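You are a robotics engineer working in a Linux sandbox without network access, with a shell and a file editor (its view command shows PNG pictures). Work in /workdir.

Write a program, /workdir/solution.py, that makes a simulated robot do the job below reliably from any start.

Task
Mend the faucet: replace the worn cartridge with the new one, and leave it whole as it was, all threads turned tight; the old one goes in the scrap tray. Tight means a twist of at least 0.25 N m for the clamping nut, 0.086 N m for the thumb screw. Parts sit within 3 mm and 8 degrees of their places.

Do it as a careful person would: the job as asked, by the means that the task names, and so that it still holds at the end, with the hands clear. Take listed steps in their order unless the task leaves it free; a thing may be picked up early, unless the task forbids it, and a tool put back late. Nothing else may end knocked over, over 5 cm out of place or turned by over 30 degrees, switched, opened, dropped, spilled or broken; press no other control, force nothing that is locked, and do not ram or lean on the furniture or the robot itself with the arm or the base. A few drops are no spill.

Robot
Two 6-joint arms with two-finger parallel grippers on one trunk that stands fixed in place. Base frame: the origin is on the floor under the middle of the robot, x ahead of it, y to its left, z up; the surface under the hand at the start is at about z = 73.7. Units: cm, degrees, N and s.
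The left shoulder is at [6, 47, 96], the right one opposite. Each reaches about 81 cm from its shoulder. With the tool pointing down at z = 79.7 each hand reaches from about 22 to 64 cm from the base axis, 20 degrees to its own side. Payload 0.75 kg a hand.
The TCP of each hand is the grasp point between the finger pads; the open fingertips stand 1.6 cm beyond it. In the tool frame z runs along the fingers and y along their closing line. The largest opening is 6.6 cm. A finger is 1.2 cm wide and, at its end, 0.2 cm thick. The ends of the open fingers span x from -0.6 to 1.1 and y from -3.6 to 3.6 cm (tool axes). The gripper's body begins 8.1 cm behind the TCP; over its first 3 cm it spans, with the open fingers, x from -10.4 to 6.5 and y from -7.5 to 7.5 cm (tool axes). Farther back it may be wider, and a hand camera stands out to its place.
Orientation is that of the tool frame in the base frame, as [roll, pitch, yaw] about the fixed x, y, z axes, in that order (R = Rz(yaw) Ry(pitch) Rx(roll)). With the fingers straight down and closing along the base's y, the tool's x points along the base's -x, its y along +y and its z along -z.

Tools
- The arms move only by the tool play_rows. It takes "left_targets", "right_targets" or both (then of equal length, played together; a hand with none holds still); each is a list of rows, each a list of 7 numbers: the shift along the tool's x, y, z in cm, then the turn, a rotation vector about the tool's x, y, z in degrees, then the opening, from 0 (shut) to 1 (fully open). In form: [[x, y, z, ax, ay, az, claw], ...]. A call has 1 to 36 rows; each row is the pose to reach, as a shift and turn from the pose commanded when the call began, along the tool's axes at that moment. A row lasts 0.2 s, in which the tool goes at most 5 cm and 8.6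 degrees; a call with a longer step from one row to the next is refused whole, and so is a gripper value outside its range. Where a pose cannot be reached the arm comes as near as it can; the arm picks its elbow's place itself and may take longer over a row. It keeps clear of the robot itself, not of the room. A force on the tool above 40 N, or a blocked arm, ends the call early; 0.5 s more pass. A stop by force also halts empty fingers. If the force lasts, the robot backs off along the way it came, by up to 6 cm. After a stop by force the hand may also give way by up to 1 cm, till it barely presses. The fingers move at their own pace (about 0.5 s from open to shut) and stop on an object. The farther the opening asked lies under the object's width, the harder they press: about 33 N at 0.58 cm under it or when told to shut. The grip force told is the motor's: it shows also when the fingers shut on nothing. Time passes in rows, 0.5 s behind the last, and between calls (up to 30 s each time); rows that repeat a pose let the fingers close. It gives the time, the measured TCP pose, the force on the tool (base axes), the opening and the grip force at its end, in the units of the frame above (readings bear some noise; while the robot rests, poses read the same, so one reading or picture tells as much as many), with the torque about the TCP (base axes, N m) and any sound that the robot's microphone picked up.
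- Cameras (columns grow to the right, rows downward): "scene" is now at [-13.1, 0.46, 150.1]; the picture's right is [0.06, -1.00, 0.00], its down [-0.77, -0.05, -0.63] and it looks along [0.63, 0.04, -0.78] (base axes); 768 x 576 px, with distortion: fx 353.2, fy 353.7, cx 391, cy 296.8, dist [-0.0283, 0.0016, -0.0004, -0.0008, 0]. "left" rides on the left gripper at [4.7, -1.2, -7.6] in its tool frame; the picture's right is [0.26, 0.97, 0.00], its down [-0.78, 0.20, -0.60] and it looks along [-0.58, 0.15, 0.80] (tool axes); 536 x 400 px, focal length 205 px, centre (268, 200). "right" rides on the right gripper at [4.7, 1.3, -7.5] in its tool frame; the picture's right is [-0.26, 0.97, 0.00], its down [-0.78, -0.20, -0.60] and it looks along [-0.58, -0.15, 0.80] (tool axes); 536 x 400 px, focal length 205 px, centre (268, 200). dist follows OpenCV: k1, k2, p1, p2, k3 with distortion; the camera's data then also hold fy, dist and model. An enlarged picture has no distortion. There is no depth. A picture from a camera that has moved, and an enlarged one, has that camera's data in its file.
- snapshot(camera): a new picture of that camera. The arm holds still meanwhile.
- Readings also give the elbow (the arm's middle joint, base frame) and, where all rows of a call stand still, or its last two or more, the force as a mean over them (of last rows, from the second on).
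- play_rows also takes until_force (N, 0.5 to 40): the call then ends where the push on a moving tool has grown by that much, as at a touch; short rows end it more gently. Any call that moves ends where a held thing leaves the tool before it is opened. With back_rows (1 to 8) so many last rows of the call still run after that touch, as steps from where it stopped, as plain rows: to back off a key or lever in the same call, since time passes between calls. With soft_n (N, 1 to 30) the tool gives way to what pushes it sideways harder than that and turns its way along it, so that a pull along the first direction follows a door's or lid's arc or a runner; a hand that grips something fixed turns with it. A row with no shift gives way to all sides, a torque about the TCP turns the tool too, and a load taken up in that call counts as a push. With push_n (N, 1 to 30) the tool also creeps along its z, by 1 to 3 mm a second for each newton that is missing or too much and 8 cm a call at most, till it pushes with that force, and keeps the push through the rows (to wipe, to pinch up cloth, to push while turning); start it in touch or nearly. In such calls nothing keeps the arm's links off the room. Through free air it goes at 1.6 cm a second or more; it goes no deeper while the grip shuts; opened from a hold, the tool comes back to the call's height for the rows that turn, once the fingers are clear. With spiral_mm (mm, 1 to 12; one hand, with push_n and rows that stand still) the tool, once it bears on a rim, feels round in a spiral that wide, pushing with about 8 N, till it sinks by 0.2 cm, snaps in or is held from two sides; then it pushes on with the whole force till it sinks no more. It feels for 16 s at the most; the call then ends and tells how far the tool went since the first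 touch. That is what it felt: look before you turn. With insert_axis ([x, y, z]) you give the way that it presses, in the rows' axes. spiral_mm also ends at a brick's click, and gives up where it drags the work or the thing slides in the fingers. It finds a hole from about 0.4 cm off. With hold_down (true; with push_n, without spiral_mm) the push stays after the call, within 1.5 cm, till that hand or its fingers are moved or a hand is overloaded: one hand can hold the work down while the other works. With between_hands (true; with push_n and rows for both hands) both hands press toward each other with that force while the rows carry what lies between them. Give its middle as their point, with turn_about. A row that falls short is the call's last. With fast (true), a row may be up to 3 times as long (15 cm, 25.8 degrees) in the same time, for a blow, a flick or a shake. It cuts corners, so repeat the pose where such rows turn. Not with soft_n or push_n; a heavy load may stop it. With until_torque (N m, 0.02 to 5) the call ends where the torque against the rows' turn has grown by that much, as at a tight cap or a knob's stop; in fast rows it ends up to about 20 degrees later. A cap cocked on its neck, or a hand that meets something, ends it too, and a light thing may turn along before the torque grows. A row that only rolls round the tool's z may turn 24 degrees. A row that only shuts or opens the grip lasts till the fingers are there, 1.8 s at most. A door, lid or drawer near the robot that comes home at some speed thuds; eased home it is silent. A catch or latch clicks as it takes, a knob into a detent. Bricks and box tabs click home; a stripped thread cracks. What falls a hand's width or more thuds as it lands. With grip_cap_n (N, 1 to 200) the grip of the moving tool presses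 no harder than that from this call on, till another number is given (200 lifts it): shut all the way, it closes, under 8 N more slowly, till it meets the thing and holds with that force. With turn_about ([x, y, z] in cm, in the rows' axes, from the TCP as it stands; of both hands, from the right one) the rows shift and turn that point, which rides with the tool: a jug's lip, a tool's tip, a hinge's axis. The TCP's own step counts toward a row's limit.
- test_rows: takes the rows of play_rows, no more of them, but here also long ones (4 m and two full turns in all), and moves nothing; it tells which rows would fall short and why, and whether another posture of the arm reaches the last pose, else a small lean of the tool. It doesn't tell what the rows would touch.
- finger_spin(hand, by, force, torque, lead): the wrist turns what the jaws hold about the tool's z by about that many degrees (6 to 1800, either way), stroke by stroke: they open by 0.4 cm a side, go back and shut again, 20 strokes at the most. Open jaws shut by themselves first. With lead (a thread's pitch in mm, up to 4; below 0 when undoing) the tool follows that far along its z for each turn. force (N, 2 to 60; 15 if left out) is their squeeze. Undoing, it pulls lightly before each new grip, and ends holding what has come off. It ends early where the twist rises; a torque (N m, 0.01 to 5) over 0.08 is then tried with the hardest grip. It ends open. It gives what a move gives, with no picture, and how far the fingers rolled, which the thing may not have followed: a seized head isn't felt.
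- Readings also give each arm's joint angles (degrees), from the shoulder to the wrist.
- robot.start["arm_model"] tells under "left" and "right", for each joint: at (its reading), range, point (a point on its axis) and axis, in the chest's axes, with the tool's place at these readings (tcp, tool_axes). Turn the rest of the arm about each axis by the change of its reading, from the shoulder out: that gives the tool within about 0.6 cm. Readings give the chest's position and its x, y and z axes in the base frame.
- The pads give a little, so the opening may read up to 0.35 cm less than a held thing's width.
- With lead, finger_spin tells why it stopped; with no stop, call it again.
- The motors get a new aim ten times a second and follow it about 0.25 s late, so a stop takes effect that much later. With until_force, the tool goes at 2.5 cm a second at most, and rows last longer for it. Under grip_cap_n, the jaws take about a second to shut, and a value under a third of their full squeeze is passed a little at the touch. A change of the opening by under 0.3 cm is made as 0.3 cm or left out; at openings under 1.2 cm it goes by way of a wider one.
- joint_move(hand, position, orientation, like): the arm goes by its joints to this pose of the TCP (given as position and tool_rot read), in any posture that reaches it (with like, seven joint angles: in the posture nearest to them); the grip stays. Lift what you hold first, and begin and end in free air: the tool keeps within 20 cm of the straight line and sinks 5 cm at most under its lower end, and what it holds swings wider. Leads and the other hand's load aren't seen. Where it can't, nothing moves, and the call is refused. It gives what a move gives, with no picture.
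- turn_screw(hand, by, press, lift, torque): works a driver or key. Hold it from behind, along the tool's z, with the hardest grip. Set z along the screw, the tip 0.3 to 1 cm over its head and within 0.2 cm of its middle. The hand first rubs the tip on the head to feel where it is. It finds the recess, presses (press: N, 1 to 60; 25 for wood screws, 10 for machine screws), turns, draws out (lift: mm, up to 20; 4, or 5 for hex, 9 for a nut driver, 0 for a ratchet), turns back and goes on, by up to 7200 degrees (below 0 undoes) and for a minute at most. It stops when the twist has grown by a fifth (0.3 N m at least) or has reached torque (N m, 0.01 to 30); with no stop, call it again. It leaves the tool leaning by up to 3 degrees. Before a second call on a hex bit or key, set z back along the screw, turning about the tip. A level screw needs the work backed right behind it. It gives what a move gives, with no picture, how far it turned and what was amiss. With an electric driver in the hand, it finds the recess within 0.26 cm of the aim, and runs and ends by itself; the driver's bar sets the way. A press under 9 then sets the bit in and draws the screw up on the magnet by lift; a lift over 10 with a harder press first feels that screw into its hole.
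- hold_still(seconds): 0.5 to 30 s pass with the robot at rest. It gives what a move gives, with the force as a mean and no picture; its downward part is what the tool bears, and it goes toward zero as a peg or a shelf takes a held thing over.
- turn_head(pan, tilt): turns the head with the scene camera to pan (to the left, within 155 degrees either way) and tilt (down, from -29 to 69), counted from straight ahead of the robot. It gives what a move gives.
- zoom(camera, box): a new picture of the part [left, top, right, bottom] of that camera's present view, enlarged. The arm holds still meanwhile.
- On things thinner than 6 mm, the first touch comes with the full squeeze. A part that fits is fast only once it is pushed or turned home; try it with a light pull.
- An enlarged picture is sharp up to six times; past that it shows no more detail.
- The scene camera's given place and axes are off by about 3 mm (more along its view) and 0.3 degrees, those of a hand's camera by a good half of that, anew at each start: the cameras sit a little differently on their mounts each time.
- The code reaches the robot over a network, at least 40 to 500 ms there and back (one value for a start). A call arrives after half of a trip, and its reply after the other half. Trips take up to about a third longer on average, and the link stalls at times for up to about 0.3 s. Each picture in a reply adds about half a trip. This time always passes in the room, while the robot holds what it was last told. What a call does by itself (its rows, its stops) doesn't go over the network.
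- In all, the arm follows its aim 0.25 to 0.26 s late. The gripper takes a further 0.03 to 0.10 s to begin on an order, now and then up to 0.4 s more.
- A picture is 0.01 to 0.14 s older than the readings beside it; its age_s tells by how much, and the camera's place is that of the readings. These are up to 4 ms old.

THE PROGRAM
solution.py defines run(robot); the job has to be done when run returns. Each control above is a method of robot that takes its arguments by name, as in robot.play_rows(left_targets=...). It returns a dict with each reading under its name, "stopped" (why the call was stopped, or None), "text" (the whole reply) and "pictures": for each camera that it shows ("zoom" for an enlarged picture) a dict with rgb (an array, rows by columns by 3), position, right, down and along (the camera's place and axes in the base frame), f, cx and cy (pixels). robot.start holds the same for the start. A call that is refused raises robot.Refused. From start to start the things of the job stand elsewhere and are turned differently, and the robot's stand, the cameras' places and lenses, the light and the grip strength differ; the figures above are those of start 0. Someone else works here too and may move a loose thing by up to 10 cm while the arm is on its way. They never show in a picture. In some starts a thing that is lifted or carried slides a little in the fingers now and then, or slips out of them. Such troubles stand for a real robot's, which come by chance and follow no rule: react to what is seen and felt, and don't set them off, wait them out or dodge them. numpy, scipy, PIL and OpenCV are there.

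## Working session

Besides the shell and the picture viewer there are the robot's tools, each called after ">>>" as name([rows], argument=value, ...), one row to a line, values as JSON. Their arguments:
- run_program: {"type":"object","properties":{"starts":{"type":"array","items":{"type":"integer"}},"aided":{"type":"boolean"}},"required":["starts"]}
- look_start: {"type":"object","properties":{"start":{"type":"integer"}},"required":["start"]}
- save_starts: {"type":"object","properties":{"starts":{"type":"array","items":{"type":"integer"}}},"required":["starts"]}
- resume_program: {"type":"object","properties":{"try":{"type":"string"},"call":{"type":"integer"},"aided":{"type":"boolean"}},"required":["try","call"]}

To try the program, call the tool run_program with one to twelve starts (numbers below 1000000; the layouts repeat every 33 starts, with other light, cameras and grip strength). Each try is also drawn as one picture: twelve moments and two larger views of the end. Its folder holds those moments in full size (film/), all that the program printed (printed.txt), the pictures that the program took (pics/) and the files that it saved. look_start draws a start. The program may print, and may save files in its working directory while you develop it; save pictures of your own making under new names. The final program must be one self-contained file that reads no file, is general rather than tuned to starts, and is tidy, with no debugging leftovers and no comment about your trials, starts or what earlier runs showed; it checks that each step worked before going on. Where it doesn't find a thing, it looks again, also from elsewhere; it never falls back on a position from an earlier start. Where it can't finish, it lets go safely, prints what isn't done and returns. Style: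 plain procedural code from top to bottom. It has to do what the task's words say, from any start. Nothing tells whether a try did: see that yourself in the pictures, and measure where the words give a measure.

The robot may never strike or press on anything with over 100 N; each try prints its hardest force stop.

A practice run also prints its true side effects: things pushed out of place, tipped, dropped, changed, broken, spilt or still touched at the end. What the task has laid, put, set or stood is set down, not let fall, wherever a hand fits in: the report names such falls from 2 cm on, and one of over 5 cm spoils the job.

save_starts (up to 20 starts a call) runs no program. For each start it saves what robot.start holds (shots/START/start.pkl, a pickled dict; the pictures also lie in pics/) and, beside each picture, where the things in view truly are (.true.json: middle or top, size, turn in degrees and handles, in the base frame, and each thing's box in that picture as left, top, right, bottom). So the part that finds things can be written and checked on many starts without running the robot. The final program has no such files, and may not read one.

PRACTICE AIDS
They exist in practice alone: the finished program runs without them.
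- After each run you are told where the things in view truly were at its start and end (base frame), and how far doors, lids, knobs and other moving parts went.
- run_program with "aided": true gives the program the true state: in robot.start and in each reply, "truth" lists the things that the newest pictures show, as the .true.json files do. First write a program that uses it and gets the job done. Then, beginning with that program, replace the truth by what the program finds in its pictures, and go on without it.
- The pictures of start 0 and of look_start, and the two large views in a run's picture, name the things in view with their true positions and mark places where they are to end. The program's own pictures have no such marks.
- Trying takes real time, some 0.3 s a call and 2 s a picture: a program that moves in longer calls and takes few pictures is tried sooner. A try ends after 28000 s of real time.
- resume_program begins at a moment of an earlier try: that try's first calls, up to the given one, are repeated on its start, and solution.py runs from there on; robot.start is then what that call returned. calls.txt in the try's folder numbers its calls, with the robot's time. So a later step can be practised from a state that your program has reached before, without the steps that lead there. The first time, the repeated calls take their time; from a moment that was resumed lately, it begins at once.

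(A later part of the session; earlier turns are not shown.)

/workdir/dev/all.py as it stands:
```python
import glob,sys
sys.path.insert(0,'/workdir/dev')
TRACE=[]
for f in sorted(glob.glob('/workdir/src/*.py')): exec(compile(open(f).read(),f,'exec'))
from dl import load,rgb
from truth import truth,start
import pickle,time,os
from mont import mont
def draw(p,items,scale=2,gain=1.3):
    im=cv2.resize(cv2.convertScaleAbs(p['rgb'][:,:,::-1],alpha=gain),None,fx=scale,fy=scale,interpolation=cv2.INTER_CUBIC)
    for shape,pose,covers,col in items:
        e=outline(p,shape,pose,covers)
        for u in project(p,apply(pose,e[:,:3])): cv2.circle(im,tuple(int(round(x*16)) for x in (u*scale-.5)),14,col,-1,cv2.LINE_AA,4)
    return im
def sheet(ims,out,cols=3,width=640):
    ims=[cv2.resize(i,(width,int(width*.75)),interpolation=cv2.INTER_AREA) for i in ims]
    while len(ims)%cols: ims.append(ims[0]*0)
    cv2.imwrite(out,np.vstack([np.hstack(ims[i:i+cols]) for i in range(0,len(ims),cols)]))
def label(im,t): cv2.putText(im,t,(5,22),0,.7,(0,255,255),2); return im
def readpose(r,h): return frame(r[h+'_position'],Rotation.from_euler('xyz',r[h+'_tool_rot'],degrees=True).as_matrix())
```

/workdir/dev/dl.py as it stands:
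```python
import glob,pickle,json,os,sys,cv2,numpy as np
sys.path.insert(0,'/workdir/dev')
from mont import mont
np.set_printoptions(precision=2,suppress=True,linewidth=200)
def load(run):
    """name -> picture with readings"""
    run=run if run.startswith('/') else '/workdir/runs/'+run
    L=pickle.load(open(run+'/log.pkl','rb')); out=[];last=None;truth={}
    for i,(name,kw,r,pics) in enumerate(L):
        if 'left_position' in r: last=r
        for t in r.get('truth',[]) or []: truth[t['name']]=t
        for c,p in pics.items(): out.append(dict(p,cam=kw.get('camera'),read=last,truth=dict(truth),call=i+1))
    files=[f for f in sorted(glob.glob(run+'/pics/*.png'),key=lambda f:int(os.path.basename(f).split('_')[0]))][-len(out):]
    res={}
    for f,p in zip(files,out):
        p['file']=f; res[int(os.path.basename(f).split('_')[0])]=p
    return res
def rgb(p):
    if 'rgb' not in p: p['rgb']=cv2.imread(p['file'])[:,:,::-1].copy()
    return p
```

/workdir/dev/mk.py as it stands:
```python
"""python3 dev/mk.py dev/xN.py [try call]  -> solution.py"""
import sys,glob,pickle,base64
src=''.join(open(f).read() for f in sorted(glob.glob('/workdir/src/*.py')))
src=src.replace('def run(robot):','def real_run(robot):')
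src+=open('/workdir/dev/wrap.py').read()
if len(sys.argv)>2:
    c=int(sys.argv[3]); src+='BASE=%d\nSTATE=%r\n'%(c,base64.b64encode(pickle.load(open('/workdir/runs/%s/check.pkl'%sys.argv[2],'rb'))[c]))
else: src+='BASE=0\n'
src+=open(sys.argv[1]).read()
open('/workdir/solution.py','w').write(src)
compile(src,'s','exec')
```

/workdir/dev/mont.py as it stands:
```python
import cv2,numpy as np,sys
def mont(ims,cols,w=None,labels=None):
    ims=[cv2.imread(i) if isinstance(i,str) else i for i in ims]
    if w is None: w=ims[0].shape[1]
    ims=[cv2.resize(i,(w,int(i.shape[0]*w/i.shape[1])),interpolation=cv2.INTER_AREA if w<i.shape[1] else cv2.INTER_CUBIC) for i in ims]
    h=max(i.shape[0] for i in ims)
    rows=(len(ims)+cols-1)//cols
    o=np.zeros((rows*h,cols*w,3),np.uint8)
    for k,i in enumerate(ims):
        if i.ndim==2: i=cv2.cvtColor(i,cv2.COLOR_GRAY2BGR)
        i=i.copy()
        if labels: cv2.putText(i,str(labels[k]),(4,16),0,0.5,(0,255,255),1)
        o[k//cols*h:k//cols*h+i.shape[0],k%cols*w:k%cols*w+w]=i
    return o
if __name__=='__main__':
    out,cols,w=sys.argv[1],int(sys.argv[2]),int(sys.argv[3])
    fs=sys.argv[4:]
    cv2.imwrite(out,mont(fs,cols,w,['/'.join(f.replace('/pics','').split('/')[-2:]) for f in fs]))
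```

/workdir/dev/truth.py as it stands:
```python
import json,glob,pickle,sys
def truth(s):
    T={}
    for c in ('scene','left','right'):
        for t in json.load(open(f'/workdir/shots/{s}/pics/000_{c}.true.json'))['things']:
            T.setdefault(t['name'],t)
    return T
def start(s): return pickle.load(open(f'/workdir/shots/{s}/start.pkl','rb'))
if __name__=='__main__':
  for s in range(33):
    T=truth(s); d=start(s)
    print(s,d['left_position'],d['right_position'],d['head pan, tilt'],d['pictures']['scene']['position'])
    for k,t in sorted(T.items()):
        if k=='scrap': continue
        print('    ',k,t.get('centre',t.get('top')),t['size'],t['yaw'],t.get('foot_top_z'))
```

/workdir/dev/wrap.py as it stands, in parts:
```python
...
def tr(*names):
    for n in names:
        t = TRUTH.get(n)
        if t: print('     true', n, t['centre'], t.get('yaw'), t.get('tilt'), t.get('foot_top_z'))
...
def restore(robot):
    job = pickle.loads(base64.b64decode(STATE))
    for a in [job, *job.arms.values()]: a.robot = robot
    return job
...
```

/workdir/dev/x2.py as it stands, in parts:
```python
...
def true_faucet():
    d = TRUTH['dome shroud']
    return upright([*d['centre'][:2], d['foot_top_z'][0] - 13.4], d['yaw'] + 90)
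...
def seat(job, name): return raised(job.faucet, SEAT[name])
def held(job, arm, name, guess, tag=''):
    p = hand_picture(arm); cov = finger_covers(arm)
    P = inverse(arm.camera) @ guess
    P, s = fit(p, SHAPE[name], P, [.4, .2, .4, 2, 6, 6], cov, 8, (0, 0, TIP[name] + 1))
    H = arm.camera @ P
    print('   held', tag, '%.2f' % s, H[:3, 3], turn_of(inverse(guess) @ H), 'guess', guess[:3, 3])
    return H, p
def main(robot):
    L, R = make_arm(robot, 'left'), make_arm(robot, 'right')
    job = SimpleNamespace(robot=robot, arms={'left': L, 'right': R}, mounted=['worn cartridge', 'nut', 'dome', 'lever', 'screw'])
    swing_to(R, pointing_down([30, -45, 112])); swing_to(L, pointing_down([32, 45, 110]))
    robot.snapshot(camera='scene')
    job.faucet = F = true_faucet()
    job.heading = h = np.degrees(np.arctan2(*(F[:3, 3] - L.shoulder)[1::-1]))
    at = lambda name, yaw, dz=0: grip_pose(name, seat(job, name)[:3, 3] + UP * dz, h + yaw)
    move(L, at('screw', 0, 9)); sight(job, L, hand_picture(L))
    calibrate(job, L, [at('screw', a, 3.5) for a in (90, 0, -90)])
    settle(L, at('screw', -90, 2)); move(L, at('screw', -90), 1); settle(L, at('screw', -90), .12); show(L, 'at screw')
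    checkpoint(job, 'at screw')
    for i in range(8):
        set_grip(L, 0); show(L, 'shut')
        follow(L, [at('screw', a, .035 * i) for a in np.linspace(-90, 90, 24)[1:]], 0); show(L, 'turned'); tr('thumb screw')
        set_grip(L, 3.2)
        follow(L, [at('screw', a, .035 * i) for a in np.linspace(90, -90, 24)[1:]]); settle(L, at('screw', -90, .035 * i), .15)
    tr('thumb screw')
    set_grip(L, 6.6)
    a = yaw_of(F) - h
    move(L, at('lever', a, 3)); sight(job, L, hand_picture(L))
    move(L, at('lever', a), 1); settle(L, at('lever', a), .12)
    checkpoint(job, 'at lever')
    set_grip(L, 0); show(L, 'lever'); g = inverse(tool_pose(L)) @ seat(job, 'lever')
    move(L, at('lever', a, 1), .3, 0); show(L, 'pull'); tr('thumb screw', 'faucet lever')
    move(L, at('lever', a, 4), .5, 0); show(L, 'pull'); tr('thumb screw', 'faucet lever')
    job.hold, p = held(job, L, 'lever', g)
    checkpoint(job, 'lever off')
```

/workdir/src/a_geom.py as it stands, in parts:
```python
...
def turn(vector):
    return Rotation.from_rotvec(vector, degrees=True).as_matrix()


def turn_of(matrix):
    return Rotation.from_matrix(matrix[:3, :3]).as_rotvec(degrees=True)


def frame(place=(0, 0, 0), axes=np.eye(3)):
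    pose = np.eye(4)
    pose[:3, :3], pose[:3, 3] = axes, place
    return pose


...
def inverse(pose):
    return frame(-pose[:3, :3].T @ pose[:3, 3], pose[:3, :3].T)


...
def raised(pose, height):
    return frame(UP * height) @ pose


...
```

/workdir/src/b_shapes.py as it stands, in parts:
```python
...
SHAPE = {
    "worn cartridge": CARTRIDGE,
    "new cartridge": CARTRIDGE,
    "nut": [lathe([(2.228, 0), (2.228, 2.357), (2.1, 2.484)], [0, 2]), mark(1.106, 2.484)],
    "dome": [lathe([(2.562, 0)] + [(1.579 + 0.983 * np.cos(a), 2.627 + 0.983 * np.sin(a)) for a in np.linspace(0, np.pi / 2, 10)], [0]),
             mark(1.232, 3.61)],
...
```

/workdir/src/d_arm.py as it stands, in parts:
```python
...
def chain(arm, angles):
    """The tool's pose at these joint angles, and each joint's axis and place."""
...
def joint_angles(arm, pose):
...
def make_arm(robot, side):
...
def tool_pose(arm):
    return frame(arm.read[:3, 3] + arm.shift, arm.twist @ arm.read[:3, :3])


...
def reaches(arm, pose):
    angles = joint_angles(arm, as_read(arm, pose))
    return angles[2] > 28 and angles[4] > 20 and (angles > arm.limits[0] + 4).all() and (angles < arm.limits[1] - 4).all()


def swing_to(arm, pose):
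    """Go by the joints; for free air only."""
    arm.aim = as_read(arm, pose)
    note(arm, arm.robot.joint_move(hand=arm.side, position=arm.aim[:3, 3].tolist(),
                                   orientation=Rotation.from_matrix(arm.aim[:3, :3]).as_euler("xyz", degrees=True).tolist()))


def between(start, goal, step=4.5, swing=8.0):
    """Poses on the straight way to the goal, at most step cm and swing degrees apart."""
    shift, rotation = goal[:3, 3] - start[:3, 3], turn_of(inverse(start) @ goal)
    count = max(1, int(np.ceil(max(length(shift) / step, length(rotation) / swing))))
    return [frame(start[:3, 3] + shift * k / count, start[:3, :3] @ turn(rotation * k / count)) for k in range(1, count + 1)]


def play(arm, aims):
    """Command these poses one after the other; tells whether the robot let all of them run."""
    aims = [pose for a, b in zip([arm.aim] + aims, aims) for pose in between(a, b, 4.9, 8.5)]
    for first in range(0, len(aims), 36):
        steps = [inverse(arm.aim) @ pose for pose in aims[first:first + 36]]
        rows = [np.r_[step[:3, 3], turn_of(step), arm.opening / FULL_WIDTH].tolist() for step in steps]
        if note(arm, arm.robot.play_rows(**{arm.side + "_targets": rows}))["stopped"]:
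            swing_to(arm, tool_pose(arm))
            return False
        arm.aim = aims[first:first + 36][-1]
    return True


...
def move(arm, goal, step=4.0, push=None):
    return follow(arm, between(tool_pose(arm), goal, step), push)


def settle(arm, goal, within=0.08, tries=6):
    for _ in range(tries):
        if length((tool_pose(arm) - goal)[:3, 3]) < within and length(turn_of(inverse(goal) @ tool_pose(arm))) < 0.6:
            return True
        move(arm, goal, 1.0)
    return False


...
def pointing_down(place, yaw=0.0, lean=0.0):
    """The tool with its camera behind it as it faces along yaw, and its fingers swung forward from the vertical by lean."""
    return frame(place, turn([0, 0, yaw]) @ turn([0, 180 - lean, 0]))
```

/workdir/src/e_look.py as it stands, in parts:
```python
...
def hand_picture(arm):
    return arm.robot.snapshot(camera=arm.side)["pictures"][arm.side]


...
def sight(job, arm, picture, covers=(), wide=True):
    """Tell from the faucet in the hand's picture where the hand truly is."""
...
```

>>> run_program(starts=[1,13], aided=true)

```text
start 1: the program ran to its end; ended at 154 s after 66 calls; force stops 0; side effects: tp lever is still touched; picture: runs/019_start1/film.png
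truly, at the start (base frame, cm): new cartridge middle [30.9, -7.0, 77.4], turned 45.0 degrees; faucet lever middle [35.3, 15.8, 92.8], turned -90.0 degrees; dome shroud middle [38.6, 15.8, 89.3], turned -90.0 degrees; thumb screw middle [38.6, 15.8, 93.8], turned -90.0 degrees; scrap top [36.5, -16.2, 74.5], turned 0.0 degrees; scrap tray middle [36.5, -16.2, 75.5], turned 0.0 degrees; drilled block middle [23.8, 35.9, 75.2], turned -90.0 degrees; leaflet middle [62.1, 6.1, 87.4], turned -93.0 degrees
truly, at the end (base frame, cm): new cartridge middle [30.9, -7.0, 77.4], turned 45.0 degrees; faucet lever middle [35.3, 15.8, 96.4], turned -90.0 degrees; dome shroud middle [38.6, 15.8, 89.3], turned -90.0 degrees; thumb screw middle [38.6, 15.8, 97.5], turned -94.0 degrees; worn cartridge middle [38.6, 15.8, 90.0], turned -90.0 degrees; scrap top [36.5, -16.2, 74.5], turned 0.0 degrees; leaflet middle [62.1, 6.1, 87.4], turned -93.0 degrees; drilled block middle [23.8, 35.9, 75.2], turned -90.0 degrees; scrap tray middle [36.5, -16.2, 75.5], turned 0.0 degrees; dehumidifier switch middle [45.7, -45.2, 73.3], turned to -0.0 degrees (shut 0.0, open 50.0)
truly, parts that move: dehumidifier switch turns from 0 (shut) to 50 (open) degrees: -0 at the start, -0 to -0 on the way, -0 at the end
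6] yaw 46.4 F [11.2, -9.6, 0.9] T [0.32, 0.27, 0.0] w 1.66 30.4
     true thumb screw [38.6, 15.8, 93.9] 88.0 0 [92.7, 95.2]
[30] shut t 65.9 [38.56 15.74 95.78] z [-0.12 -0.09] yaw -133.6 F [-1.76, 1.09, -0.27] T [0.19, 0.09, 0.03] w 1.66 30.1
[31] turned t 71.4 [38.64 15.78 95.77] z [ 0.16 -0.07] yaw 46.2 F [3.7, -3.6, 4.3] T [-0.12, -0.12, -0.01] w 1.66 30.1
     true thumb screw [38.6, 15.8, 94.0] -92.0 0 [92.7, 95.2]
[36] shut t 81.3 [38.57 15.77 95.6 ] z [-0.05 -0.02] yaw -133.6 F [3.34, -3.17, -2.62] T [0.16, 0.2, -0.03] w 1.66 29.8
[37] turned t 86.8 [38.62 15.8  95.64] z [0.01 0.07] yaw 46.2 F [8.5, -7.2, 0.4] T [0.19, 0.39, -0.02] w 1.66 30.0
     true thumb screw [38.6, 15.8, 94.0] 87.0 0 [92.7, 95.2]
[46] shut t 100.8 [38.58 15.75 95.75] z [ 0.02 -0.08] yaw -133.8 F [3.09, -2.76, -2.66] T [0.16, 0.3, 0.01] w 1.66 30.3
[47] turned t 106.2 [38.6  15.79 95.77] z [0.   0.08] yaw 45.8 F [-0.2, 1.8, -0.2] T [0.16, 0.02, -0.06] w 1.66 30.1
     true thumb screw [38.6, 15.8, 94.0] -93.0 0 [92.8, 95.3]
[50] shut t 114.1 [38.53 15.74 95.72] z [-0.12 -0.22] yaw -133.9 F [3.5, -3.54, 0.16] T [0.31, 0.18, -0.04] w 1.66 29.6
[51] turned t 119.6 [38.61 15.82 95.87] z [0.15 0.36] yaw 46.0 F [-2.5, 2.8, 0.7] T [0.17, -0.07, -0.06] w 1.66 29.7
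     true thumb screw [38.6, 15.8, 94.2] 87.0 1 [92.9, 95.5]
[54] shut t 127.4 [38.56 15.73 95.91] z [-0.05 -0.15] yaw -133.8 F [5.61, -4.95, -0.58] T [-0.09, -0.16, 0.01] w 1.63 30.2
[55] turned t 132.9 [38.67 15.84 95.86] z [0.3  0.07] yaw 46.2 F [5.2, -4.6, 3.8] T [0.21, 0.18, -0.04] w 1.63 30.0
     true thumb screw [38.7, 15.8, 94.0] -94.0 1 [92.8, 95.3]
     true thumb screw [38.6, 15.8, 94.0] -94.0 0 [92.8, 95.3]
   sight 0.67 [ 0.18 -0.28 -0.2 ] [ 1.72 -2.67 -2.  ]
== checkpoint 62 at lever
[63] lever t 149.6 [38.65 15.77 93.66] z [ 0.01 -0.14] yaw 0.2 F [0.99, -0.22, 5.31] T [0.1, 0.28, -0.01] w 3.68 30.2
[64] pull t 151.3 [38.63 15.87 94.31] z [-0.1   0.08] yaw -0.1 F [2.0, -1.6, -9.0] T [-0.15, -0.27, 0.03] w 3.68 30.2
     true thumb screw [38.6, 15.8, 94.5] -94.0 3 [93.2, 95.8]
     true faucet lever [35.3, 15.9, 93.4] -91.0 3 [91.5, 95.2]
[65] pull t 153.5 [38.63 15.81 97.3 ] z [-0.31  0.09] yaw -0.2 F [1.7, 0.5, -8.0] T [-0.22, -0.18, 0.05] w 3.68 30.1
     true thumb screw [38.6, 15.8, 97.5] -94.0 3 [96.2, 98.8]
     true faucet lever [35.3, 15.8, 96.4] -90.0 3 [94.5, 98.2]
   held  0.71 [-0.09 -0.01  2.15] [ 0.35 -3.01  0.08] guess [0.05 0.04 2.31]
== checkpoint 66 lever off
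calls 66 pictures 7 real 130 s

start 13: the program ran to its end; ended at 176 s after 61 calls; force stops 0; side effects: tp lever is still touched; picture: runs/019_start13/film.png
truly, at the start (base frame, cm): new cartridge middle [36.1, 0.1, 76.8], turned -124.0 degrees; faucet lever middle [34.6, 13.5, 92.2], turned -94.0 degrees; dome shroud middle [37.9, 13.3, 88.6], turned -94.0 degrees; thumb screw middle [37.9, 13.3, 93.2], turned -94.0 degrees; scrap top [33.8, -18.5, 73.9], turned -4.0 degrees; scrap tray middle [33.8, -18.5, 74.9], turned -4.0 degrees; drilled block middle [24.2, 34.2, 74.6], turned -94.0 degrees; leaflet middle [63.7, -3.2, 86.7], turned -88.0 degrees
truly, at the end (base frame, cm): new cartridge middle [36.1, 0.1, 76.8], turned -124.0 degrees; faucet lever middle [34.5, 13.5, 95.7], turned -94.0 degrees; dome shroud middle [37.9, 13.3, 88.6], turned -94.0 degrees; thumb screw middle [37.9, 13.2, 96.8], turned -99.0 degrees; worn cartridge middle [37.9, 13.3, 89.4], turned -94.0 degrees; scrap top [33.8, -18.5, 73.9], turned -4.0 degrees; drilled block middle [24.2, 34.2, 74.6], turned -94.0 degrees; leaflet middle [63.7, -3.2, 86.7], turned -88.0 degrees; scrap tray middle [33.8, -18.5, 74.9], turned -4.0 degrees; dehumidifier switch middle [41.4, -48.1, 72.7], turned to -0.0 degrees (shut 0.0, open 50.0)
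truly, parts that move: dehumidifier switch turns from 0 (shut) to 50 (open) degrees: -0 at the start, -0 to -0 on the way, -0 at the end
 43.2 F [-3.1, 3.7, 0.2] T [0.09, -0.04, -0.05] w 1.6 33.1
     true thumb screw [37.9, 13.3, 93.3] 84.0 0 [92.0, 94.5]
[29] shut t 78.4 [37.91 13.29 95.16] z [-0.07 -0.08] yaw -136.6 F [1.14, -1.37, 0.33] T [0.05, 0.1, 0.07] w 1.6 33.1
[30] turned t 84.2 [37.92 13.27 95.19] z [ 0.08 -0.1 ] yaw 43.2 F [4.7, -5.2, 2.9] T [0.14, 0.13, -0.01] w 1.6 33.1
     true thumb screw [37.9, 13.3, 93.3] -96.0 0 [92.1, 94.6]
[33] shut t 93.3 [37.94 13.3  95.11] z [ 0.15 -0.03] yaw -136.8 F [0.06, 0.18, -0.16] T [0.01, 0.08, -0.02] w 1.6 33.0
[34] turned t 99.2 [37.86 13.26 95.12] z [-0.21 -0.08] yaw 43.5 F [-3.2, 3.3, -4.8] T [-0.08, 0.02, -0.04] w 1.62 32.5
     true thumb screw [37.9, 13.3, 93.4] 84.0 0 [92.1, 94.6]
[37] shut t 108.3 [37.95 13.36 95.15] z [0.15 0.12] yaw -136.6 F [1.25, -1.27, -0.7] T [-0.11, -0.2, 0.02] w 1.6 33.4
[38] turned t 114.2 [37.83 13.21 95.18] z [-0.27 -0.02] yaw 43.1 F [-4.2, 4.7, -1.6] T [-0.01, -0.02, -0.02] w 1.6 33.4
     true thumb screw [37.9, 13.3, 93.4] -97.0 0 [92.1, 94.7]
[41] shut t 123.6 [37.99 13.35 95.12] z [0.08 0.05] yaw -136.6 F [5.61, -6.41, -0.33] T [0.35, 0.08, 0.03] w 1.65 33.1
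[42] turned t 129.5 [37.8  13.23 95.23] z [-0.21  0.06] yaw 43.4 F [5.3, -5.6, -2.2] T [0.24, 0.15, -0.04] w 1.65 32.9
     true thumb screw [37.9, 13.3, 93.5] 82.0 1 [92.3, 94.8]
[47] shut t 141.5 [37.95 13.33 95.24] z [ 0.01 -0.16] yaw -136.8 F [3.43, -3.83, 0.46] T [0.03, -0.09, -0.03] w 1.65 33.4
[48] turned t 147.4 [37.78 13.2  95.29] z [0.09 0.04] yaw 43.0 F [-9.2, 11.0, -0.7] T [-0.19, -0.29, -0.06] w 1.65 32.7
     true thumb screw [37.9, 13.3, 93.4] -99.0 1 [92.2, 94.7]
     true thumb screw [37.9, 13.3, 93.4] -99.0 0 [92.2, 94.7]
   sight 0.61 [-0.06  0.1  -0.  ] [-1.82  1.94  1.36]
== checkpoint 57 at lever
[58] lever t 170.2 [37.92 13.27 93.2 ] z [ 0.3 -0.2] yaw -4.0 F [8.14, -8.49, -1.65] T [0.3, 0.13, -0.05] w 3.69 33.2
[59] pull t 172.2 [37.91 13.33 93.72] z [-0.18  0.03] yaw -4.2 F [2.3, -1.5, -9.9] T [-0.23, -0.35, -0.01] w 3.69 33.1
     true thumb screw [37.9, 13.3, 93.8] -99.0 3 [92.5, 95.0]
     true faucet lever [34.5, 13.6, 92.6] -94.0 3 [90.8, 94.4]
[60] pull t 174.8 [37.93 13.28 96.75] z [-0.47  0.26] yaw -3.9 F [0.6, -1.3, -8.2] T [-0.23, -0.32, -0.03] w 3.69 32.8
     true thumb screw [37.9, 13.2, 96.8] -99.0 2 [95.5, 98.1]
     true faucet lever [34.5, 13.5, 95.7] -94.0 2 [93.9, 97.5]
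   held  0.68 [-0.11 -0.04  2.26] [-0.14 -4.35 -0.91] guess [0.04 0.04 2.45]
== checkpoint 61 lever off
calls 61 pictures 7 real 140 s
```

```bash
cd /workdir && python3 - <<'E'
s=open('src/d_arm.py').read()
s=s.replace('between(a, b, 4.9, 8.5)]','between(a, b, 5.0, 24.0)]')
s=s.replace('arm.robot.play_rows(**{arm.side + "_targets": rows})','arm.robot.play_rows(fast=True, **{arm.side + "_targets": rows})')
open('src/d_arm.py','w').write(s)
s=open('dev/x2.py').read()
open('dev/common.py','w').write(s[:s.index('def main')])
s=open('dev/mk.py').read()
s=s.replace("src+=open(sys.argv[1]).read()","src+=open('/workdir/dev/common.py').read()+open(sys.argv[1]).read()")
open('dev/mk.py','w').write(s)
E
cat > dev/x3.py <<'E'
def main(robot):
    job = restore(robot); L = job.arms['left']; job.mounted = job.mounted[:3]
    S = seat(job, 'lever'); H = job.hold
    for d in ([0, 0], [.1, 0], [-.1, 0], [0, .1], [.2, 0], [-.2, 0], [0, .2], [0, -.3], [.3, 0], [-.3, 0]):
        H, p = held(job, L, 'lever', H)
        sight(job, L, p, [(SHAPE['lever'], inverse(L.camera) @ H)], False)
        G = frame([*d, 0]) @ S @ inverse(H)
        settle(L, raised(G, 2.4)); e = (tool_pose(L) @ H - S)[:3, 3]
        move(L, G, .4, 0); e1 = (tool_pose(L) @ H - S)[:3, 3]; 
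        move(L, G, .4, 4); e2 = (tool_pose(L) @ H - S)[:3, 3]
        print(d, e, e1, e2); tr('faucet lever', 'thumb screw')
        move(L, raised(G, 3.5), .6, 0)
E
python3 dev/mk.py dev/x3.py 019_start1 66
```

```text
(no output)
```

>>> resume_program(try="019_start1", call=66, aided=true)

```text
start 1: the program ran to its end; ended at 252 s after 79 calls; force stops 0; side effects: tp lever is still touched; picture: runs/020_start1/film.png
truly, at the start (base frame, cm): new cartridge middle [30.9, -7.0, 77.4], turned 45.0 degrees; faucet lever middle [35.3, 15.8, 92.8], turned -90.0 degrees; dome shroud middle [38.6, 15.8, 89.3], turned -90.0 degrees; thumb screw middle [38.6, 15.8, 93.8], turned -90.0 degrees; scrap top [36.5, -16.2, 74.5], turned 0.0 degrees; scrap tray middle [36.5, -16.2, 75.5], turned 0.0 degrees; drilled block middle [23.8, 35.9, 75.2], turned -90.0 degrees; leaflet middle [62.1, 6.1, 87.4], turned -93.0 degrees
truly, at the end (base frame, cm): new cartridge middle [30.9, -7.0, 77.4], turned 45.0 degrees; faucet lever middle [35.2, 15.3, 98.5], turned -93.0 degrees; dome shroud middle [38.6, 15.8, 89.3], turned -90.0 degrees; thumb screw middle [38.4, 15.1, 97.0], turned -97.0 degrees; worn cartridge middle [38.6, 15.8, 90.0], turned -90.0 degrees; scrap top [36.5, -16.2, 74.5], turned 0.0 degrees; leaflet middle [62.1, 6.1, 87.4], turned -93.0 degrees; drilled block middle [23.8, 35.9, 75.2], turned -90.0 degrees; scrap tray middle [36.5, -16.2, 75.5], turned 0.0 degrees; dehumidifier switch middle [45.7, -45.2, 73.3], turned to -0.0 degrees (shut 0.0, open 50.0)
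truly, parts that move: dehumidifier switch turns from 0 (shut) to 50 (open) degrees: -0 at the start, -0 to -0 on the way, -0 at the end
-0.05 -0.01  2.44] [-0.09  0.07  0.17] [-0.08  0.05  0.05]
     true faucet lever [35.3, 15.9, 92.9] -91.0 0 [91.3, 94.4]
     true thumb screw [38.6, 15.8, 94.0] -94.0 0 [92.8, 95.3]
   held  0.74 [-0.06  0.01  2.1 ] [ 0.13 -0.39 -0.02] guess [-0.02  0.    2.02]
   sight 0.75 [-0.01 -0.26 -0.26] [ 1.95 -3.28 -1.76]
[0, 0.1] [-0.05  0.11  2.36] [-0.05 -0.01  0.14] [-0.03  0.01  0.13]
     true faucet lever [35.3, 15.9, 92.9] -91.0 1 [91.3, 94.5]
     true thumb screw [38.6, 15.8, 94.0] -94.0 0 [92.8, 95.3]
   held  0.74 [-0.15  0.02  2.37] [ 0.18 -0.24 -0.23] guess [-0.06  0.01  2.1 ]
   sight 0.71 [ 0.05 -0.24 -0.28] [ 1.98 -2.96 -1.78]
[0.2, 0] [ 0.23 -0.03  2.41] [ 0.05 -0.01  0.1 ] [ 0.06 -0.01  0.08]
     true faucet lever [35.4, 15.8, 92.9] -91.0 1 [91.3, 94.4]
     true thumb screw [38.6, 15.8, 94.0] -94.0 0 [92.8, 95.3]
   held  0.73 [-0.19  0.01  2.44] [-0.06 -0.42 -0.04] guess [-0.15  0.02  2.37]
   sight 0.74 [-0.11 -0.24 -0.22] [ 1.94 -3.51 -1.74]
[-0.2, 0] [-0.13  0.04  2.29] [-0.18  0.04  0.16] [-0.18  0.06  0.15]
     true faucet lever [35.3, 15.9, 92.9] -91.0 0 [91.3, 94.5]
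     true thumb screw [38.6, 15.8, 94.0] -94.0 0 [92.8, 95.3]
   held  0.75 [-0.27  0.01  2.61] [-0.28 -0.26 -0.08] guess [-0.19  0.01  2.44]
   sight 0.73 [ 0.06 -0.26 -0.31] [ 1.93 -2.95 -1.73]
[0, 0.2] [-0.02  0.14  2.43] [-0.   0.   0.2] [-0.01  0.02  0.07]
     true faucet lever [35.3, 15.9, 92.8] -91.0 1 [91.2, 94.5]
     true thumb screw [38.6, 15.8, 94.0] -95.0 0 [92.8, 95.3]
   held  0.75 [-0.35  0.    2.82] [-0.11  0.08  0.05] guess [-0.27  0.01  2.61]
   sight 0.75 [ 0.09 -0.24 -0.33] [ 1.94 -2.83 -1.71]
[0, -0.3] [-0.04 -0.31  2.42] [ 0.22 -0.51  1.79] [ 0.26 -0.51  1.76]
     true faucet lever [35.4, 15.3, 94.9] -90.0 1 [93.3, 96.5]
     true thumb screw [38.8, 15.3, 95.8] -94.0 1 [94.6, 97.1]
   held  0.74 [-0.24  0.04  2.54] [1.63 1.51 0.22] guess [-0.35  0.    2.82]
   sight 0.73 [ 0.03 -0.24 -0.32] [ 1.91 -3.09 -1.59]
[0.3, 0] [0.24 0.05 2.4 ] [ 0.99 -0.01  1.34] [1.06 0.   1.13]
     true faucet lever [37.1, 16.0, 96.2] -91.0 38 [91.6, 100.7]
     true thumb screw [40.4, 15.8, 94.8] -95.0 38 [93.2, 96.4]
   held  0.22 [-0.04  0.01  2.32] [-0.1   2.71  1.47] guess [-0.24  0.04  2.54]
   sight 0.53 [ 0.   -0.23 -0.3 ] [ 1.85 -3.13 -1.72]
[-0.3, 0] [0.05 0.09 2.66] [0.66 0.05 1.26] [0.73 0.06 1.14]
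     true faucet lever [37.0, 16.0, 96.2] -91.0 39 [91.6, 100.8]
     true thumb screw [40.3, 15.9, 94.8] -95.0 39 [93.1, 96.4]
calls 79 pictures 10 real 133 s
```

```bash
cd /workdir && cat runs/020*/printed.txt
```

```text
   held  0.71 [-0.09 -0.    2.15] [-0.   -0.13 -0.02] guess [-0.09 -0.01  2.15]
   sight 0.76 [-0.   -0.29 -0.17] [ 1.92 -3.36 -1.83]
[0, 0] [ 0.04 -0.    2.35] [-0.   -0.08  0.24] [ 0.02 -0.05  0.21]
     true faucet lever [35.4, 15.9, 92.9] -91.0 0 [91.3, 94.5]
     true thumb screw [38.6, 15.8, 94.0] -94.0 0 [92.8, 95.3]
   held  0.72 [-0.14 -0.    2.31] [ 0.01 -0.23  0.11] guess [-0.09 -0.    2.15]
   sight 0.76 [-0.13 -0.25 -0.25] [ 1.88 -3.61 -1.73]
[0.1, 0] [ 0.07 -0.    2.42] [ 0.12 -0.1   1.57] [-0.01  0.03 -0.17]
     true faucet lever [35.3, 15.9, 93.1] -90.0 3 [91.2, 95.0]
     true thumb screw [38.6, 15.8, 94.0] -93.0 0 [92.8, 95.3]
   held  0.76 [-0.02  0.    2.02] [ 0.12 -0.59  0.5 ] guess [-0.14 -0.    2.31]
   sight 0.68 [ 0.01 -0.22 -0.29] [ 1.82 -3.1  -1.64]
[-0.1, 0] [-0.05 -0.01  2.44] [-0.09  0.07  0.17] [-0.08  0.05  0.05]
     true faucet lever [35.3, 15.9, 92.9] -91.0 0 [91.3, 94.4]
     true thumb screw [38.6, 15.8, 94.0] -94.0 0 [92.8, 95.3]
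   held  0.74 [-0.06  0.01  2.1 ] [ 0.13 -0.39 -0.02] guess [-0.02  0.    2.02]
   sight 0.75 [-0.01 -0.26 -0.26] [ 1.95 -3.28 -1.76]
[0, 0.1] [-0.05  0.11  2.36] [-0.05 -0.01  0.14] [-0.03  0.01  0.13]
     true faucet lever [35.3, 15.9, 92.9] -91.0 1 [91.3, 94.5]
     true thumb screw [38.6, 15.8, 94.0] -94.0 0 [92.8, 95.3]
   held  0.74 [-0.15  0.02  2.37] [ 0.18 -0.24 -0.23] guess [-0.06  0.01  2.1 ]
   sight 0.71 [ 0.05 -0.24 -0.28] [ 1.98 -2.96 -1.78]
[0.2, 0] [ 0.23 -0.03  2.41] [ 0.05 -0.01  0.1 ] [ 0.06 -0.01  0.08]
     true faucet lever [35.4, 15.8, 92.9] -91.0 1 [91.3, 94.4]
     true thumb screw [38.6, 15.8, 94.0] -94.0 0 [92.8, 95.3]
   held  0.73 [-0.19  0.01  2.44] [-0.06 -0.42 -0.04] guess [-0.15  0.02  2.37]
   sight 0.74 [-0.11 -0.24 -0.22] [ 1.94 -3.51 -1.74]
[-0.2, 0] [-0.13  0.04  2.29] [-0.18  0.04  0.16] [-0.18  0.06  0.15]
     true faucet lever [35.3, 15.9, 92.9] -91.0 0 [91.3, 94.5]
     true thumb screw [38.6, 15.8, 94.0] -94.0 0 [92.8, 95.3]
   held  0.75 [-0.27  0.01  2.61] [-0.28 -0.26 -0.08] guess [-0.19  0.01  2.44]
   sight 0.73 [ 0.06 -0.26 -0.31] [ 1.93 -2.95 -1.73]
[0, 0.2] [-0.02  0.14  2.43] [-0.   0.   0.2] [-0.01  0.02  0.07]
     true faucet lever [35.3, 15.9, 92.8] -91.0 1 [91.2, 94.5]
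     true thumb screw [38.6, 15.8, 94.0] -95.0 0 [92.8, 95.3]
   held  0.75 [-0.35  0.    2.82] [-0.11  0.08  0.05] guess [-0.27  0.01  2.61]
   sight 0.75 [ 0.09 -0.24 -0.33] [ 1.94 -2.83 -1.71]
[0, -0.3] [-0.04 -0.31  2.42] [ 0.22 -0.51  1.79] [ 0.26 -0.51  1.76]
     true faucet lever [35.4, 15.3, 94.9] -90.0 1 [93.3, 96.5]
     true thumb screw [38.8, 15.3, 95.8] -94.0 1 [94.6, 97.1]
   held  0.74 [-0.24  0.04  2.54] [1.63 1.51 0.22] guess [-0.35  0.    2.82]
   sight 0.73 [ 0.03 -0.24 -0.32] [ 1.91 -3.09 -1.59]
[0.3, 0] [0.24 0.05 2.4 ] [ 0.99 -0.01  1.34] [1.06 0.   1.13]
     true faucet lever [37.1, 16.0, 96.2] -91.0 38 [91.6, 100.7]
     true thumb screw [40.4, 15.8, 94.8] -95.0 38 [93.2, 96.4]
   held  0.22 [-0.04  0.01  2.32] [-0.1   2.71  1.47] guess [-0.24  0.04  2.54]
   sight 0.53 [ 0.   -0.23 -0.3 ] [ 1.85 -3.13 -1.72]
[-0.3, 0] [0.05 0.09 2.66] [0.66 0.05 1.26] [0.73 0.06 1.14]
     true faucet lever [37.0, 16.0, 96.2] -91.0 39 [91.6, 100.8]
     true thumb screw [40.3, 15.9, 94.8] -95.0 39 [93.1, 96.4]
calls 79 pictures 10 real 133 s
```

```bash
cd /workdir && cat > dev/x4.py <<'E'
def main(robot):
    L, R = make_arm(robot, 'left'), make_arm(robot, 'right')
    job = SimpleNamespace(robot=robot, arms={'left': L, 'right': R}, mounted=['dome', 'lever', 'screw'])
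    swing_to(R, pointing_down([30, -45, 112])); swing_to(L, pointing_down([32, 45, 110]))
    robot.snapshot(camera='scene')
    job.faucet = F = true_faucet()
    h = np.degrees(np.arctan2(*(F[:3, 3] - L.shoulder)[1::-1]))
    out = []
    for d, yaw, lean in [([0, 0, 28], 0, 0), ([0, 0, 25], 80, 0), ([0, 0, 25], -80, 0), ([0, 0, 25], -45, 30), ([0, 0, 25], 0, 30), ([0, 0, 25], 45, 30), ([4, -4, 24], 0, 0),
                         ([8, -10, 24], 0, 20), ([8, -10, 24], 40, 30), ([-3, 3, 24], 0, 0), ([6, 8, 24], -30, 0), ([3, 14, 22], -50, 15), ([2, 19, 12], -50, 15), ([0, 20, 6], -45, 10), ([8, 22, 6], -70, 20),
                         ([0, 26, 8], -45, 25), ([-4, 12, 26], -20, 15), ([-8, 0, 26], 45, 15), ([0, -8, 26], 90, 0)]:
        G = pointing_down(F[:3, 3] + d, h + yaw, lean)
        if not reaches(L, G): print('skip', d, yaw, lean); continue
        move(L, G); p = hand_picture(L)
        if sight(job, L, p): out.append((L.read, tool_pose(L), d, yaw, lean))
    L.robot = None
    pickle.dump((L, F, out), open('cal.pkl', 'wb'))
E
python3 dev/mk.py dev/x4.py
```

```text
(no output)
```

>>> run_program(starts=[1,7,13], aided=true)

```text
start 1: the program ran to its end; ended at 51 s after 41 calls; force stops 0; side effects: none; picture: runs/021_start1/film.png
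truly, at the start (base frame, cm): new cartridge middle [30.9, -7.0, 77.4], turned 45.0 degrees; faucet lever middle [35.3, 15.8, 92.8], turned -90.0 degrees; dome shroud middle [38.6, 15.8, 89.3], turned -90.0 degrees; thumb screw middle [38.6, 15.8, 93.8], turned -90.0 degrees; scrap top [36.5, -16.2, 74.5], turned 0.0 degrees; scrap tray middle [36.5, -16.2, 75.5], turned 0.0 degrees; drilled block middle [23.8, 35.9, 75.2], turned -90.0 degrees; leaflet middle [62.1, 6.1, 87.4], turned -93.0 degrees
truly, at the end (base frame, cm): new cartridge middle [30.9, -7.0, 77.4], turned 45.0 degrees; faucet lever middle [35.3, 15.8, 92.8], turned -90.0 degrees; dome shroud middle [38.6, 15.8, 89.3], turned -90.0 degrees; thumb screw middle [38.6, 15.8, 93.8], turned -90.0 degrees; scrap top [36.5, -16.2, 74.5], turned 0.0 degrees; leaflet middle [62.1, 6.1, 87.4], turned -93.0 degrees; scrap tray middle [36.5, -16.2, 75.5], turned 0.0 degrees; drilled block middle [23.8, 35.9, 75.2], turned -90.0 degrees; dehumidifier switch middle [45.7, -45.2, 73.3], turned to -0.0 degrees (shut 0.0, open 50.0)
truly, parts that move: dehumidifier switch turns from 0 (shut) to 50 (open) degrees: -0 at the start, -0 to -0 on the way, -0 at the end
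   sight 0.54 [ 0.42 -0.32 -0.34] [ 1.56  0.8  -1.97]
   sight 0.70 [ 0.06 -0.5  -0.18] [ 1.97 -2.95 -1.8 ]
   sight 0.68 [ 0.07 -0.1  -0.29] [ 1.65 -2.67 -1.6 ]
   sight 0.70 [-0.33 -0.2  -0.69] [ 2.41 -2.73 -1.54]
   sight 0.70 [-0.28 -0.54 -0.06] [ 2.03 -2.99 -2.59]
   sight 0.66 [-0.12 -0.88  0.25] [ 1.73 -3.24 -2.48]
   sight 0.73 [-0.08 -0.34 -0.29] [ 1.88 -2.76 -1.4 ]
   sight 0.87 [-0.07 -0.25 -0.28] [ 1.09 -2.97 -0.76]
   sight 0.78 [-0.23 -0.86  0.28] [ 2.   -3.21 -1.67]
   sight 0.64 [-0.07 -0.24 -0.27] [ 1.72 -2.92 -2.01]
   sight 0.65 [-0.42 -0.52 -0.14] [ 3.18 -3.23 -1.71]
   sight 0.67 [-0.3   0.2  -0.56] [ 2.44 -2.02 -1.96]
   sight 0.62 [-0.45  0.11 -0.59] [ 2.24 -1.69 -2.88]
   sight 0.73 [-0.36  0.08 -0.21] [ 2.45 -1.42 -3.72]
   sight 0.63 [-0.7   0.06 -0.43] [ 3.06 -1.57 -2.69]
   sight 0.60 [-0.76  0.02 -0.54] [ 2.78 -0.8  -3.47]
   sight 0.65 [-0.26 -0.04 -0.38] [ 2.39 -2.83 -1.68]
   sight 0.62 [-0.19 -0.68  0.04] [ 1.42 -3.68 -2.19]
   sight 0.63 [ 0.09 -0.6  -0.33] [ 1.59 -2.89 -1.14]
calls 41 pictures 20 real 35 s

start 7: the program ran to its end; ended at 53 s after 41 calls; force stops 0; side effects: none; picture: runs/021_start7/film.png
truly, at the start (base frame, cm): new cartridge middle [34.1, 4.7, 76.6], turned 155.0 degrees; faucet lever middle [34.9, 18.9, 92.1], turned -87.0 degrees; dome shroud middle [38.2, 19.1, 88.5], turned -87.0 degrees; thumb screw middle [38.2, 19.1, 93.1], turned -87.0 degrees; scrap top [37.8, -13.0, 73.7], turned 3.0 degrees; scrap tray middle [37.8, -13.0, 74.7], turned 3.0 degrees; drilled block middle [22.3, 38.3, 74.4], turned -87.0 degrees; leaflet middle [64.5, -2.3, 86.6], turned -85.0 degrees
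truly, at the end (base frame, cm): new cartridge middle [34.1, 4.7, 76.6], turned 155.0 degrees; faucet lever middle [34.9, 18.9, 92.1], turned -87.0 degrees; dome shroud middle [38.2, 19.1, 88.5], turned -87.0 degrees; thumb screw middle [38.2, 19.1, 93.1], turned -87.0 degrees; scrap top [37.8, -13.0, 73.7], turned 3.0 degrees; leaflet middle [64.5, -2.3, 86.6], turned -85.0 degrees; scrap tray middle [37.8, -13.0, 74.7], turned 3.0 degrees; drilled block middle [22.3, 38.3, 74.4], turned -87.0 degrees; dehumidifier switch middle [48.7, -41.5, 72.6], turned to -0.0 degrees (shut 0.0, open 50.0)
truly, parts that move: dehumidifier switch turns from 0 (shut) to 50 (open) degrees: -0 at the start, -0 to -0 on the way, -0 at the end
   sight 0.69 [-0.05  0.49  0.03] [0.45 1.01 1.17]
   sight 0.71 [-0.12  0.2   0.14] [0.68 1.41 1.01]
   sight 0.66 [0.2  0.43 0.06] [0.18 1.07 1.15]
   sight 0.68 [ 0.09  0.3  -0.1 ] [-0.05  1.55  0.73]
   sight 0.61 [ 0.    0.52 -0.22] [0.15 1.36 1.15]
   sight 0.65 [-0.02  0.52 -0.16] [0.6  0.7  1.94]
   sight 0.71 [0.05 0.43 0.  ] [0.72 1.33 0.86]
   sight 0.76 [ 0.32  0.06 -0.47] [1.52 1.76 2.1 ]
   sight 0.67 [ 0.09  0.11 -0.5 ] [1.5  0.81 2.18]
   sight 0.58 [-0.04  0.45  0.01] [0.58 1.19 1.08]
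   sight 0.64 [-0.02  0.3   0.05] [0.47 1.12 1.05]
   sight 0.65 [ 0.04  0.35 -0.06] [-0.59  1.39  0.82]
   sight 0.64 [-0.09  0.15 -0.05] [-0.51  0.97  1.34]
   sight 0.64 [ 0.45 -0.02  0.1 ] [ 0.68  2.58 -0.39]
   sight 0.63 [-0.02  0.03  0.19] [-0.39  1.04  1.28]
   sight 0.60 [0.35 0.01 0.23] [-0.65  1.21  0.51]
   sight 0.62 [-0.18  0.52 -0.14] [-0.43  1.1   1.01]
   sight 0.63 [-0.39  0.41 -0.  ] [0.85 0.16 1.49]
   sight 0.61 [-0.02  0.33 -0.04] [0.67 1.36 1.  ]
calls 41 pictures 20 real 36 s

start 13: the program ran to its end; ended at 72 s after 41 calls; force stops 0; side effects: none; picture: runs/021_start13/film.png
truly, at the start (base frame, cm): new cartridge middle [36.1, 0.1, 76.8], turned -124.0 degrees; faucet lever middle [34.6, 13.5, 92.2], turned -94.0 degrees; dome shroud middle [37.9, 13.3, 88.6], turned -94.0 degrees; thumb screw middle [37.9, 13.3, 93.2], turned -94.0 degrees; scrap top [33.8, -18.5, 73.9], turned -4.0 degrees; scrap tray middle [33.8, -18.5, 74.9], turned -4.0 degrees; drilled block middle [24.2, 34.2, 74.6], turned -94.0 degrees; leaflet middle [63.7, -3.2, 86.7], turned -88.0 degrees
truly, at the end (base frame, cm): new cartridge middle [36.1, 0.1, 76.8], turned -124.0 degrees; faucet lever middle [34.6, 13.5, 92.2], turned -94.0 degrees; dome shroud middle [37.9, 13.3, 88.6], turned -94.0 degrees; thumb screw middle [37.9, 13.3, 93.2], turned -94.0 degrees; scrap top [33.8, -18.5, 73.9], turned -4.0 degrees; leaflet middle [63.7, -3.2, 86.7], turned -88.0 degrees; scrap tray middle [33.8, -18.5, 74.9], turned -4.0 degrees; dehumidifier switch middle [41.4, -48.1, 72.7], turned to -0.0 degrees (shut 0.0, open 50.0); drilled block middle [24.2, 34.2, 74.6], turned -94.0 degrees
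truly, parts that move: dehumidifier switch turns from 0 (shut) to 50 (open) degrees: -0 at the start, -0 to -0 on the way, -0 at the end
   sight 0.63 [-0.29  0.26 -0.03] [-2.17  1.58  1.2 ]
   sight 0.65 [-0.42 -0.03 -0.02] [-1.67  1.86  1.18]
   sight 0.63 [ 0.07  0.23 -0.07] [-2.29  1.96  1.35]
   sight 0.70 [0.3  0.27 0.18] [-2.15  1.73  2.1 ]
   sight 0.62 [-0.05  0.58 -0.09] [-2.12  1.81  1.71]
   sight 0.63 [-0.44  0.54 -0.53] [-1.42  1.73  1.9 ]
   sight 0.68 [-0.19  0.27 -0.02] [-1.95  1.87  0.78]
   sight 0.85 [-0.06  0.38 -0.67] [-2.29  1.71  2.22]
   sight 0.72 [-0.24  0.29 -0.53] [-1.26  1.93  1.35]
   sight 0.59 [-0.33  0.32 -0.01] [-2.09  1.61  1.57]
   sight 0.67 [-0.    0.4  -0.05] [-2.97  1.55  1.36]
   sight 0.65 [0.23 0.32 0.05] [-3.19  1.06  2.17]
   sight 0.61 [0.36 0.26 0.03] [-2.64  0.36  3.12]
   sight 0.66 [0.29 0.48 0.21] [-1.49  0.32  3.5 ]
   sight 0.57 [0.08 0.46 0.46] [-1.9  -0.75  4.84]
   sight 0.58 [0.72 0.4  0.24] [-1.87  0.17  3.39]
   sight 0.61 [-0.1   0.28  0.02] [-2.67  1.03  1.75]
   sight 0.59 [-0.75  0.36 -0.33] [-1.26  1.56  1.64]
   sight 0.61 [-0.39 -0.15  0.02] [-1.31  2.    0.54]
calls 41 pictures 20 real 44 s
```

```bash
cd /workdir && cat > dev/a6.py <<'E'
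exec(open('/workdir/dev/all.py').read())
from scipy.optimize import least_squares
for s in (1,7,13):
    L,F,out=pickle.load(open(f'/workdir/runs/021_start{s}/cal.pkl','rb'))
    Q=[joint_angles(L,o[0]) for o in out]
    def res(x,sag,base):
        r=[]
        for q,o in zip(Q,out):
            T,J=chain(L,q)
            xe=np.hypot(*(J[2][1]-L.shoulder)[:2]); xw=np.hypot(*(J[3][1]-L.shoulder)[:2])
            dq=x[:6].copy()
            if sag: dq[1]+=x[12]*(xe+xw-65)/65; dq[2]+=x[13]*(xw-xe-29)/29; dq[3]+=x[14]*np.cross(J[3][0],T[:3,2])[2]*-1; dq[4]+=x[15]*np.cross(J[4][0],T[:3,2])[2]*-1
            T=chain(L,q+dq)[0]@frame(x[6:9],turn(x[9:12]))
            if base: T=frame(x[16:19])@T
            r.append(np.r_[(T-o[1])[:3,3]/.05,turn_of(T@inverse(o[1]))/.2])
        return np.array(r)
    for sag,base in((0,0),(1,0),(1,1)):
        sol=least_squares(lambda x:np.r_[res(x,sag,base).ravel(),x[:6]/3,x[6:9]/.2,x[9:12]/.2,x[12:16]/2,x[16:19]/.5],np.zeros(19),loss='soft_l1')
        r=res(sol.x,sag,base)*[.05,.05,.05,.2,.2,.2]
        print(s,sag,base,'cost %.0f'%sol.cost,sol.x,'\n   rms',np.sqrt((r**2).mean(0)))
    if s==13:
        for o,e in zip(out,r): print(o[2:],e)
E
python3 dev/a6.py
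```

```text
1 0 0 cost 132 [-1.52 -0.08  0.53  3.26 -1.38 -0.14  0.07 -0.2   0.01 -0.29 -0.08 -0.    0.    0.    0.    0.    0.    0.    0.  ] 
   rms [0.19 0.14 0.07 0.35 0.96 0.25]
1 1 0 cost 130 [-1.53 -0.07  0.6   3.31 -1.45 -0.14  0.09 -0.2  -0.01 -0.27 -0.02 -0.    0.16  0.12 -0.48 -0.26  0.    0.    0.  ] 
   rms [0.19 0.14 0.07 0.33 0.95 0.27]
1 1 1 cost 102 [-0.62  0.15  0.19  3.33 -1.2   0.69  0.13 -0.09  0.   -0.04 -0.06  0.    0.04  0.89 -0.23 -0.12 -0.59 -0.57 -0.01] 
   rms [0.14 0.13 0.07 0.33 0.91 0.24]
7 0 0 cost 141 [ 0.45  0.49 -0.54 -0.39  1.33 -0.62  0.1   0.1  -0.09 -0.15  0.01 -0.    0.    0.    0.    0.    0.    0.    0.  ] 
   rms [0.17 0.19 0.11 0.45 0.4  0.46]
7 1 0 cost 138 [ 0.44  0.5  -0.53 -0.36  1.32 -0.64  0.1   0.1  -0.1  -0.12 -0.01 -0.    0.02  0.71 -0.03  0.22  0.    0.    0.  ] 
   rms [0.14 0.19 0.11 0.44 0.44 0.46]
7 1 1 cost 120 [ 0.36 -0.1   0.17 -0.36  1.32 -0.72  0.19  0.07 -0.18 -0.12 -0.   -0.    0.52  0.67  0.04  0.12  0.39 -0.19 -0.2 ] 
   rms [0.14 0.17 0.09 0.43 0.43 0.46]
13 0 0 cost 101 [ 1.06 -0.14  0.34 -2.81 -0.29 -0.05  0.37  0.14 -0.07 -0.13 -0.32 -0.    0.    0.    0.    0.    0.    0.    0.  ] 
   rms [0.13 0.09 0.16 0.25 0.29 0.49]
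13 1 0 cost 92 [ 1.04 -0.16  0.51 -2.77 -0.41 -0.08  0.35  0.13 -0.13 -0.08 -0.29 -0.    0.13  0.75 -0.37 -0.29  0.    0.    0.  ] 
   rms [0.13 0.09 0.14 0.25 0.29 0.49]
13 1 1 cost 84 [ 0.62 -0.05  0.67 -2.79 -0.68 -0.45  0.32  0.1   0.03 -0.17 -0.35 -0.    0.03  0.56 -0.19 -0.08  0.23  0.31  0.32] 
   rms [0.12 0.08 0.14 0.24 0.29 0.49]
([0, 0, 28], 0, 0) [ 0.01  0.02  0.03  0.09  0.06 -0.05]
([0, 0, 25], 80, 0) [-0.04 -0.04 -0.03  0.09 -0.06  0.14]
([0, 0, 25], -80, 0) [ 0.06 -0.    0.03 -0.03  0.1   0.  ]
([0, 0, 25], -45, 30) [-0.01  0.07  0.01 -0.33 -0.04  0.07]
([0, 0, 25], 0, 30) [-0.01 -0.03 -0.06 -0.06 -0.12  0.28]
([0, 0, 25], 45, 30) [ 0.03 -0.03 -0.03 -0.12  0.18 -0.33]
([4, -4, 24], 0, 0) [-0.02  0.06 -0.02 -0.12 -0.22  0.17]
([8, -10, 24], 0, 20) [-0.05  0.03  0.52  0.13  0.06 -1.09]
([8, -10, 24], 40, 30) [-0.01  0.12 -0.01 -0.44 -0.04 -0.39]
([-3, 3, 24], 0, 0) [-0.    0.01 -0.03  0.06  0.02  0.01]
([6, 8, 24], -30, 0) [-0.07 -0.1   0.    0.38 -0.26  0.09]
([3, 14, 22], -50, 15) [-0.03 -0.12  0.07  0.41 -0.07 -0.01]
([2, 19, 12], -50, 15) [-0.03  0.06  0.16  0.26  0.11 -0.1 ]
([0, 20, 6], -45, 10) [ 0.02 -0.02 -0.01 -0.47 -0.12 -0.1 ]
([8, 22, 6], -70, 20) [ 0.47 -0.23 -0.25 -0.39  1.02 -1.68]
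([0, 26, 8], -45, 25) [-0.11  0.03 -0.    0.07 -0.24  0.18]
([-4, 12, 26], -20, 15) [ 0.03 -0.04  0.02  0.09  0.27  0.17]
([-8, 0, 26], 45, 15) [ 0.2  -0.01  0.02 -0.04  0.44 -0.13]
([0, -8, 26], 90, 0) [ 0.04  0.04 -0.04 -0.04  0.02  0.16]
```

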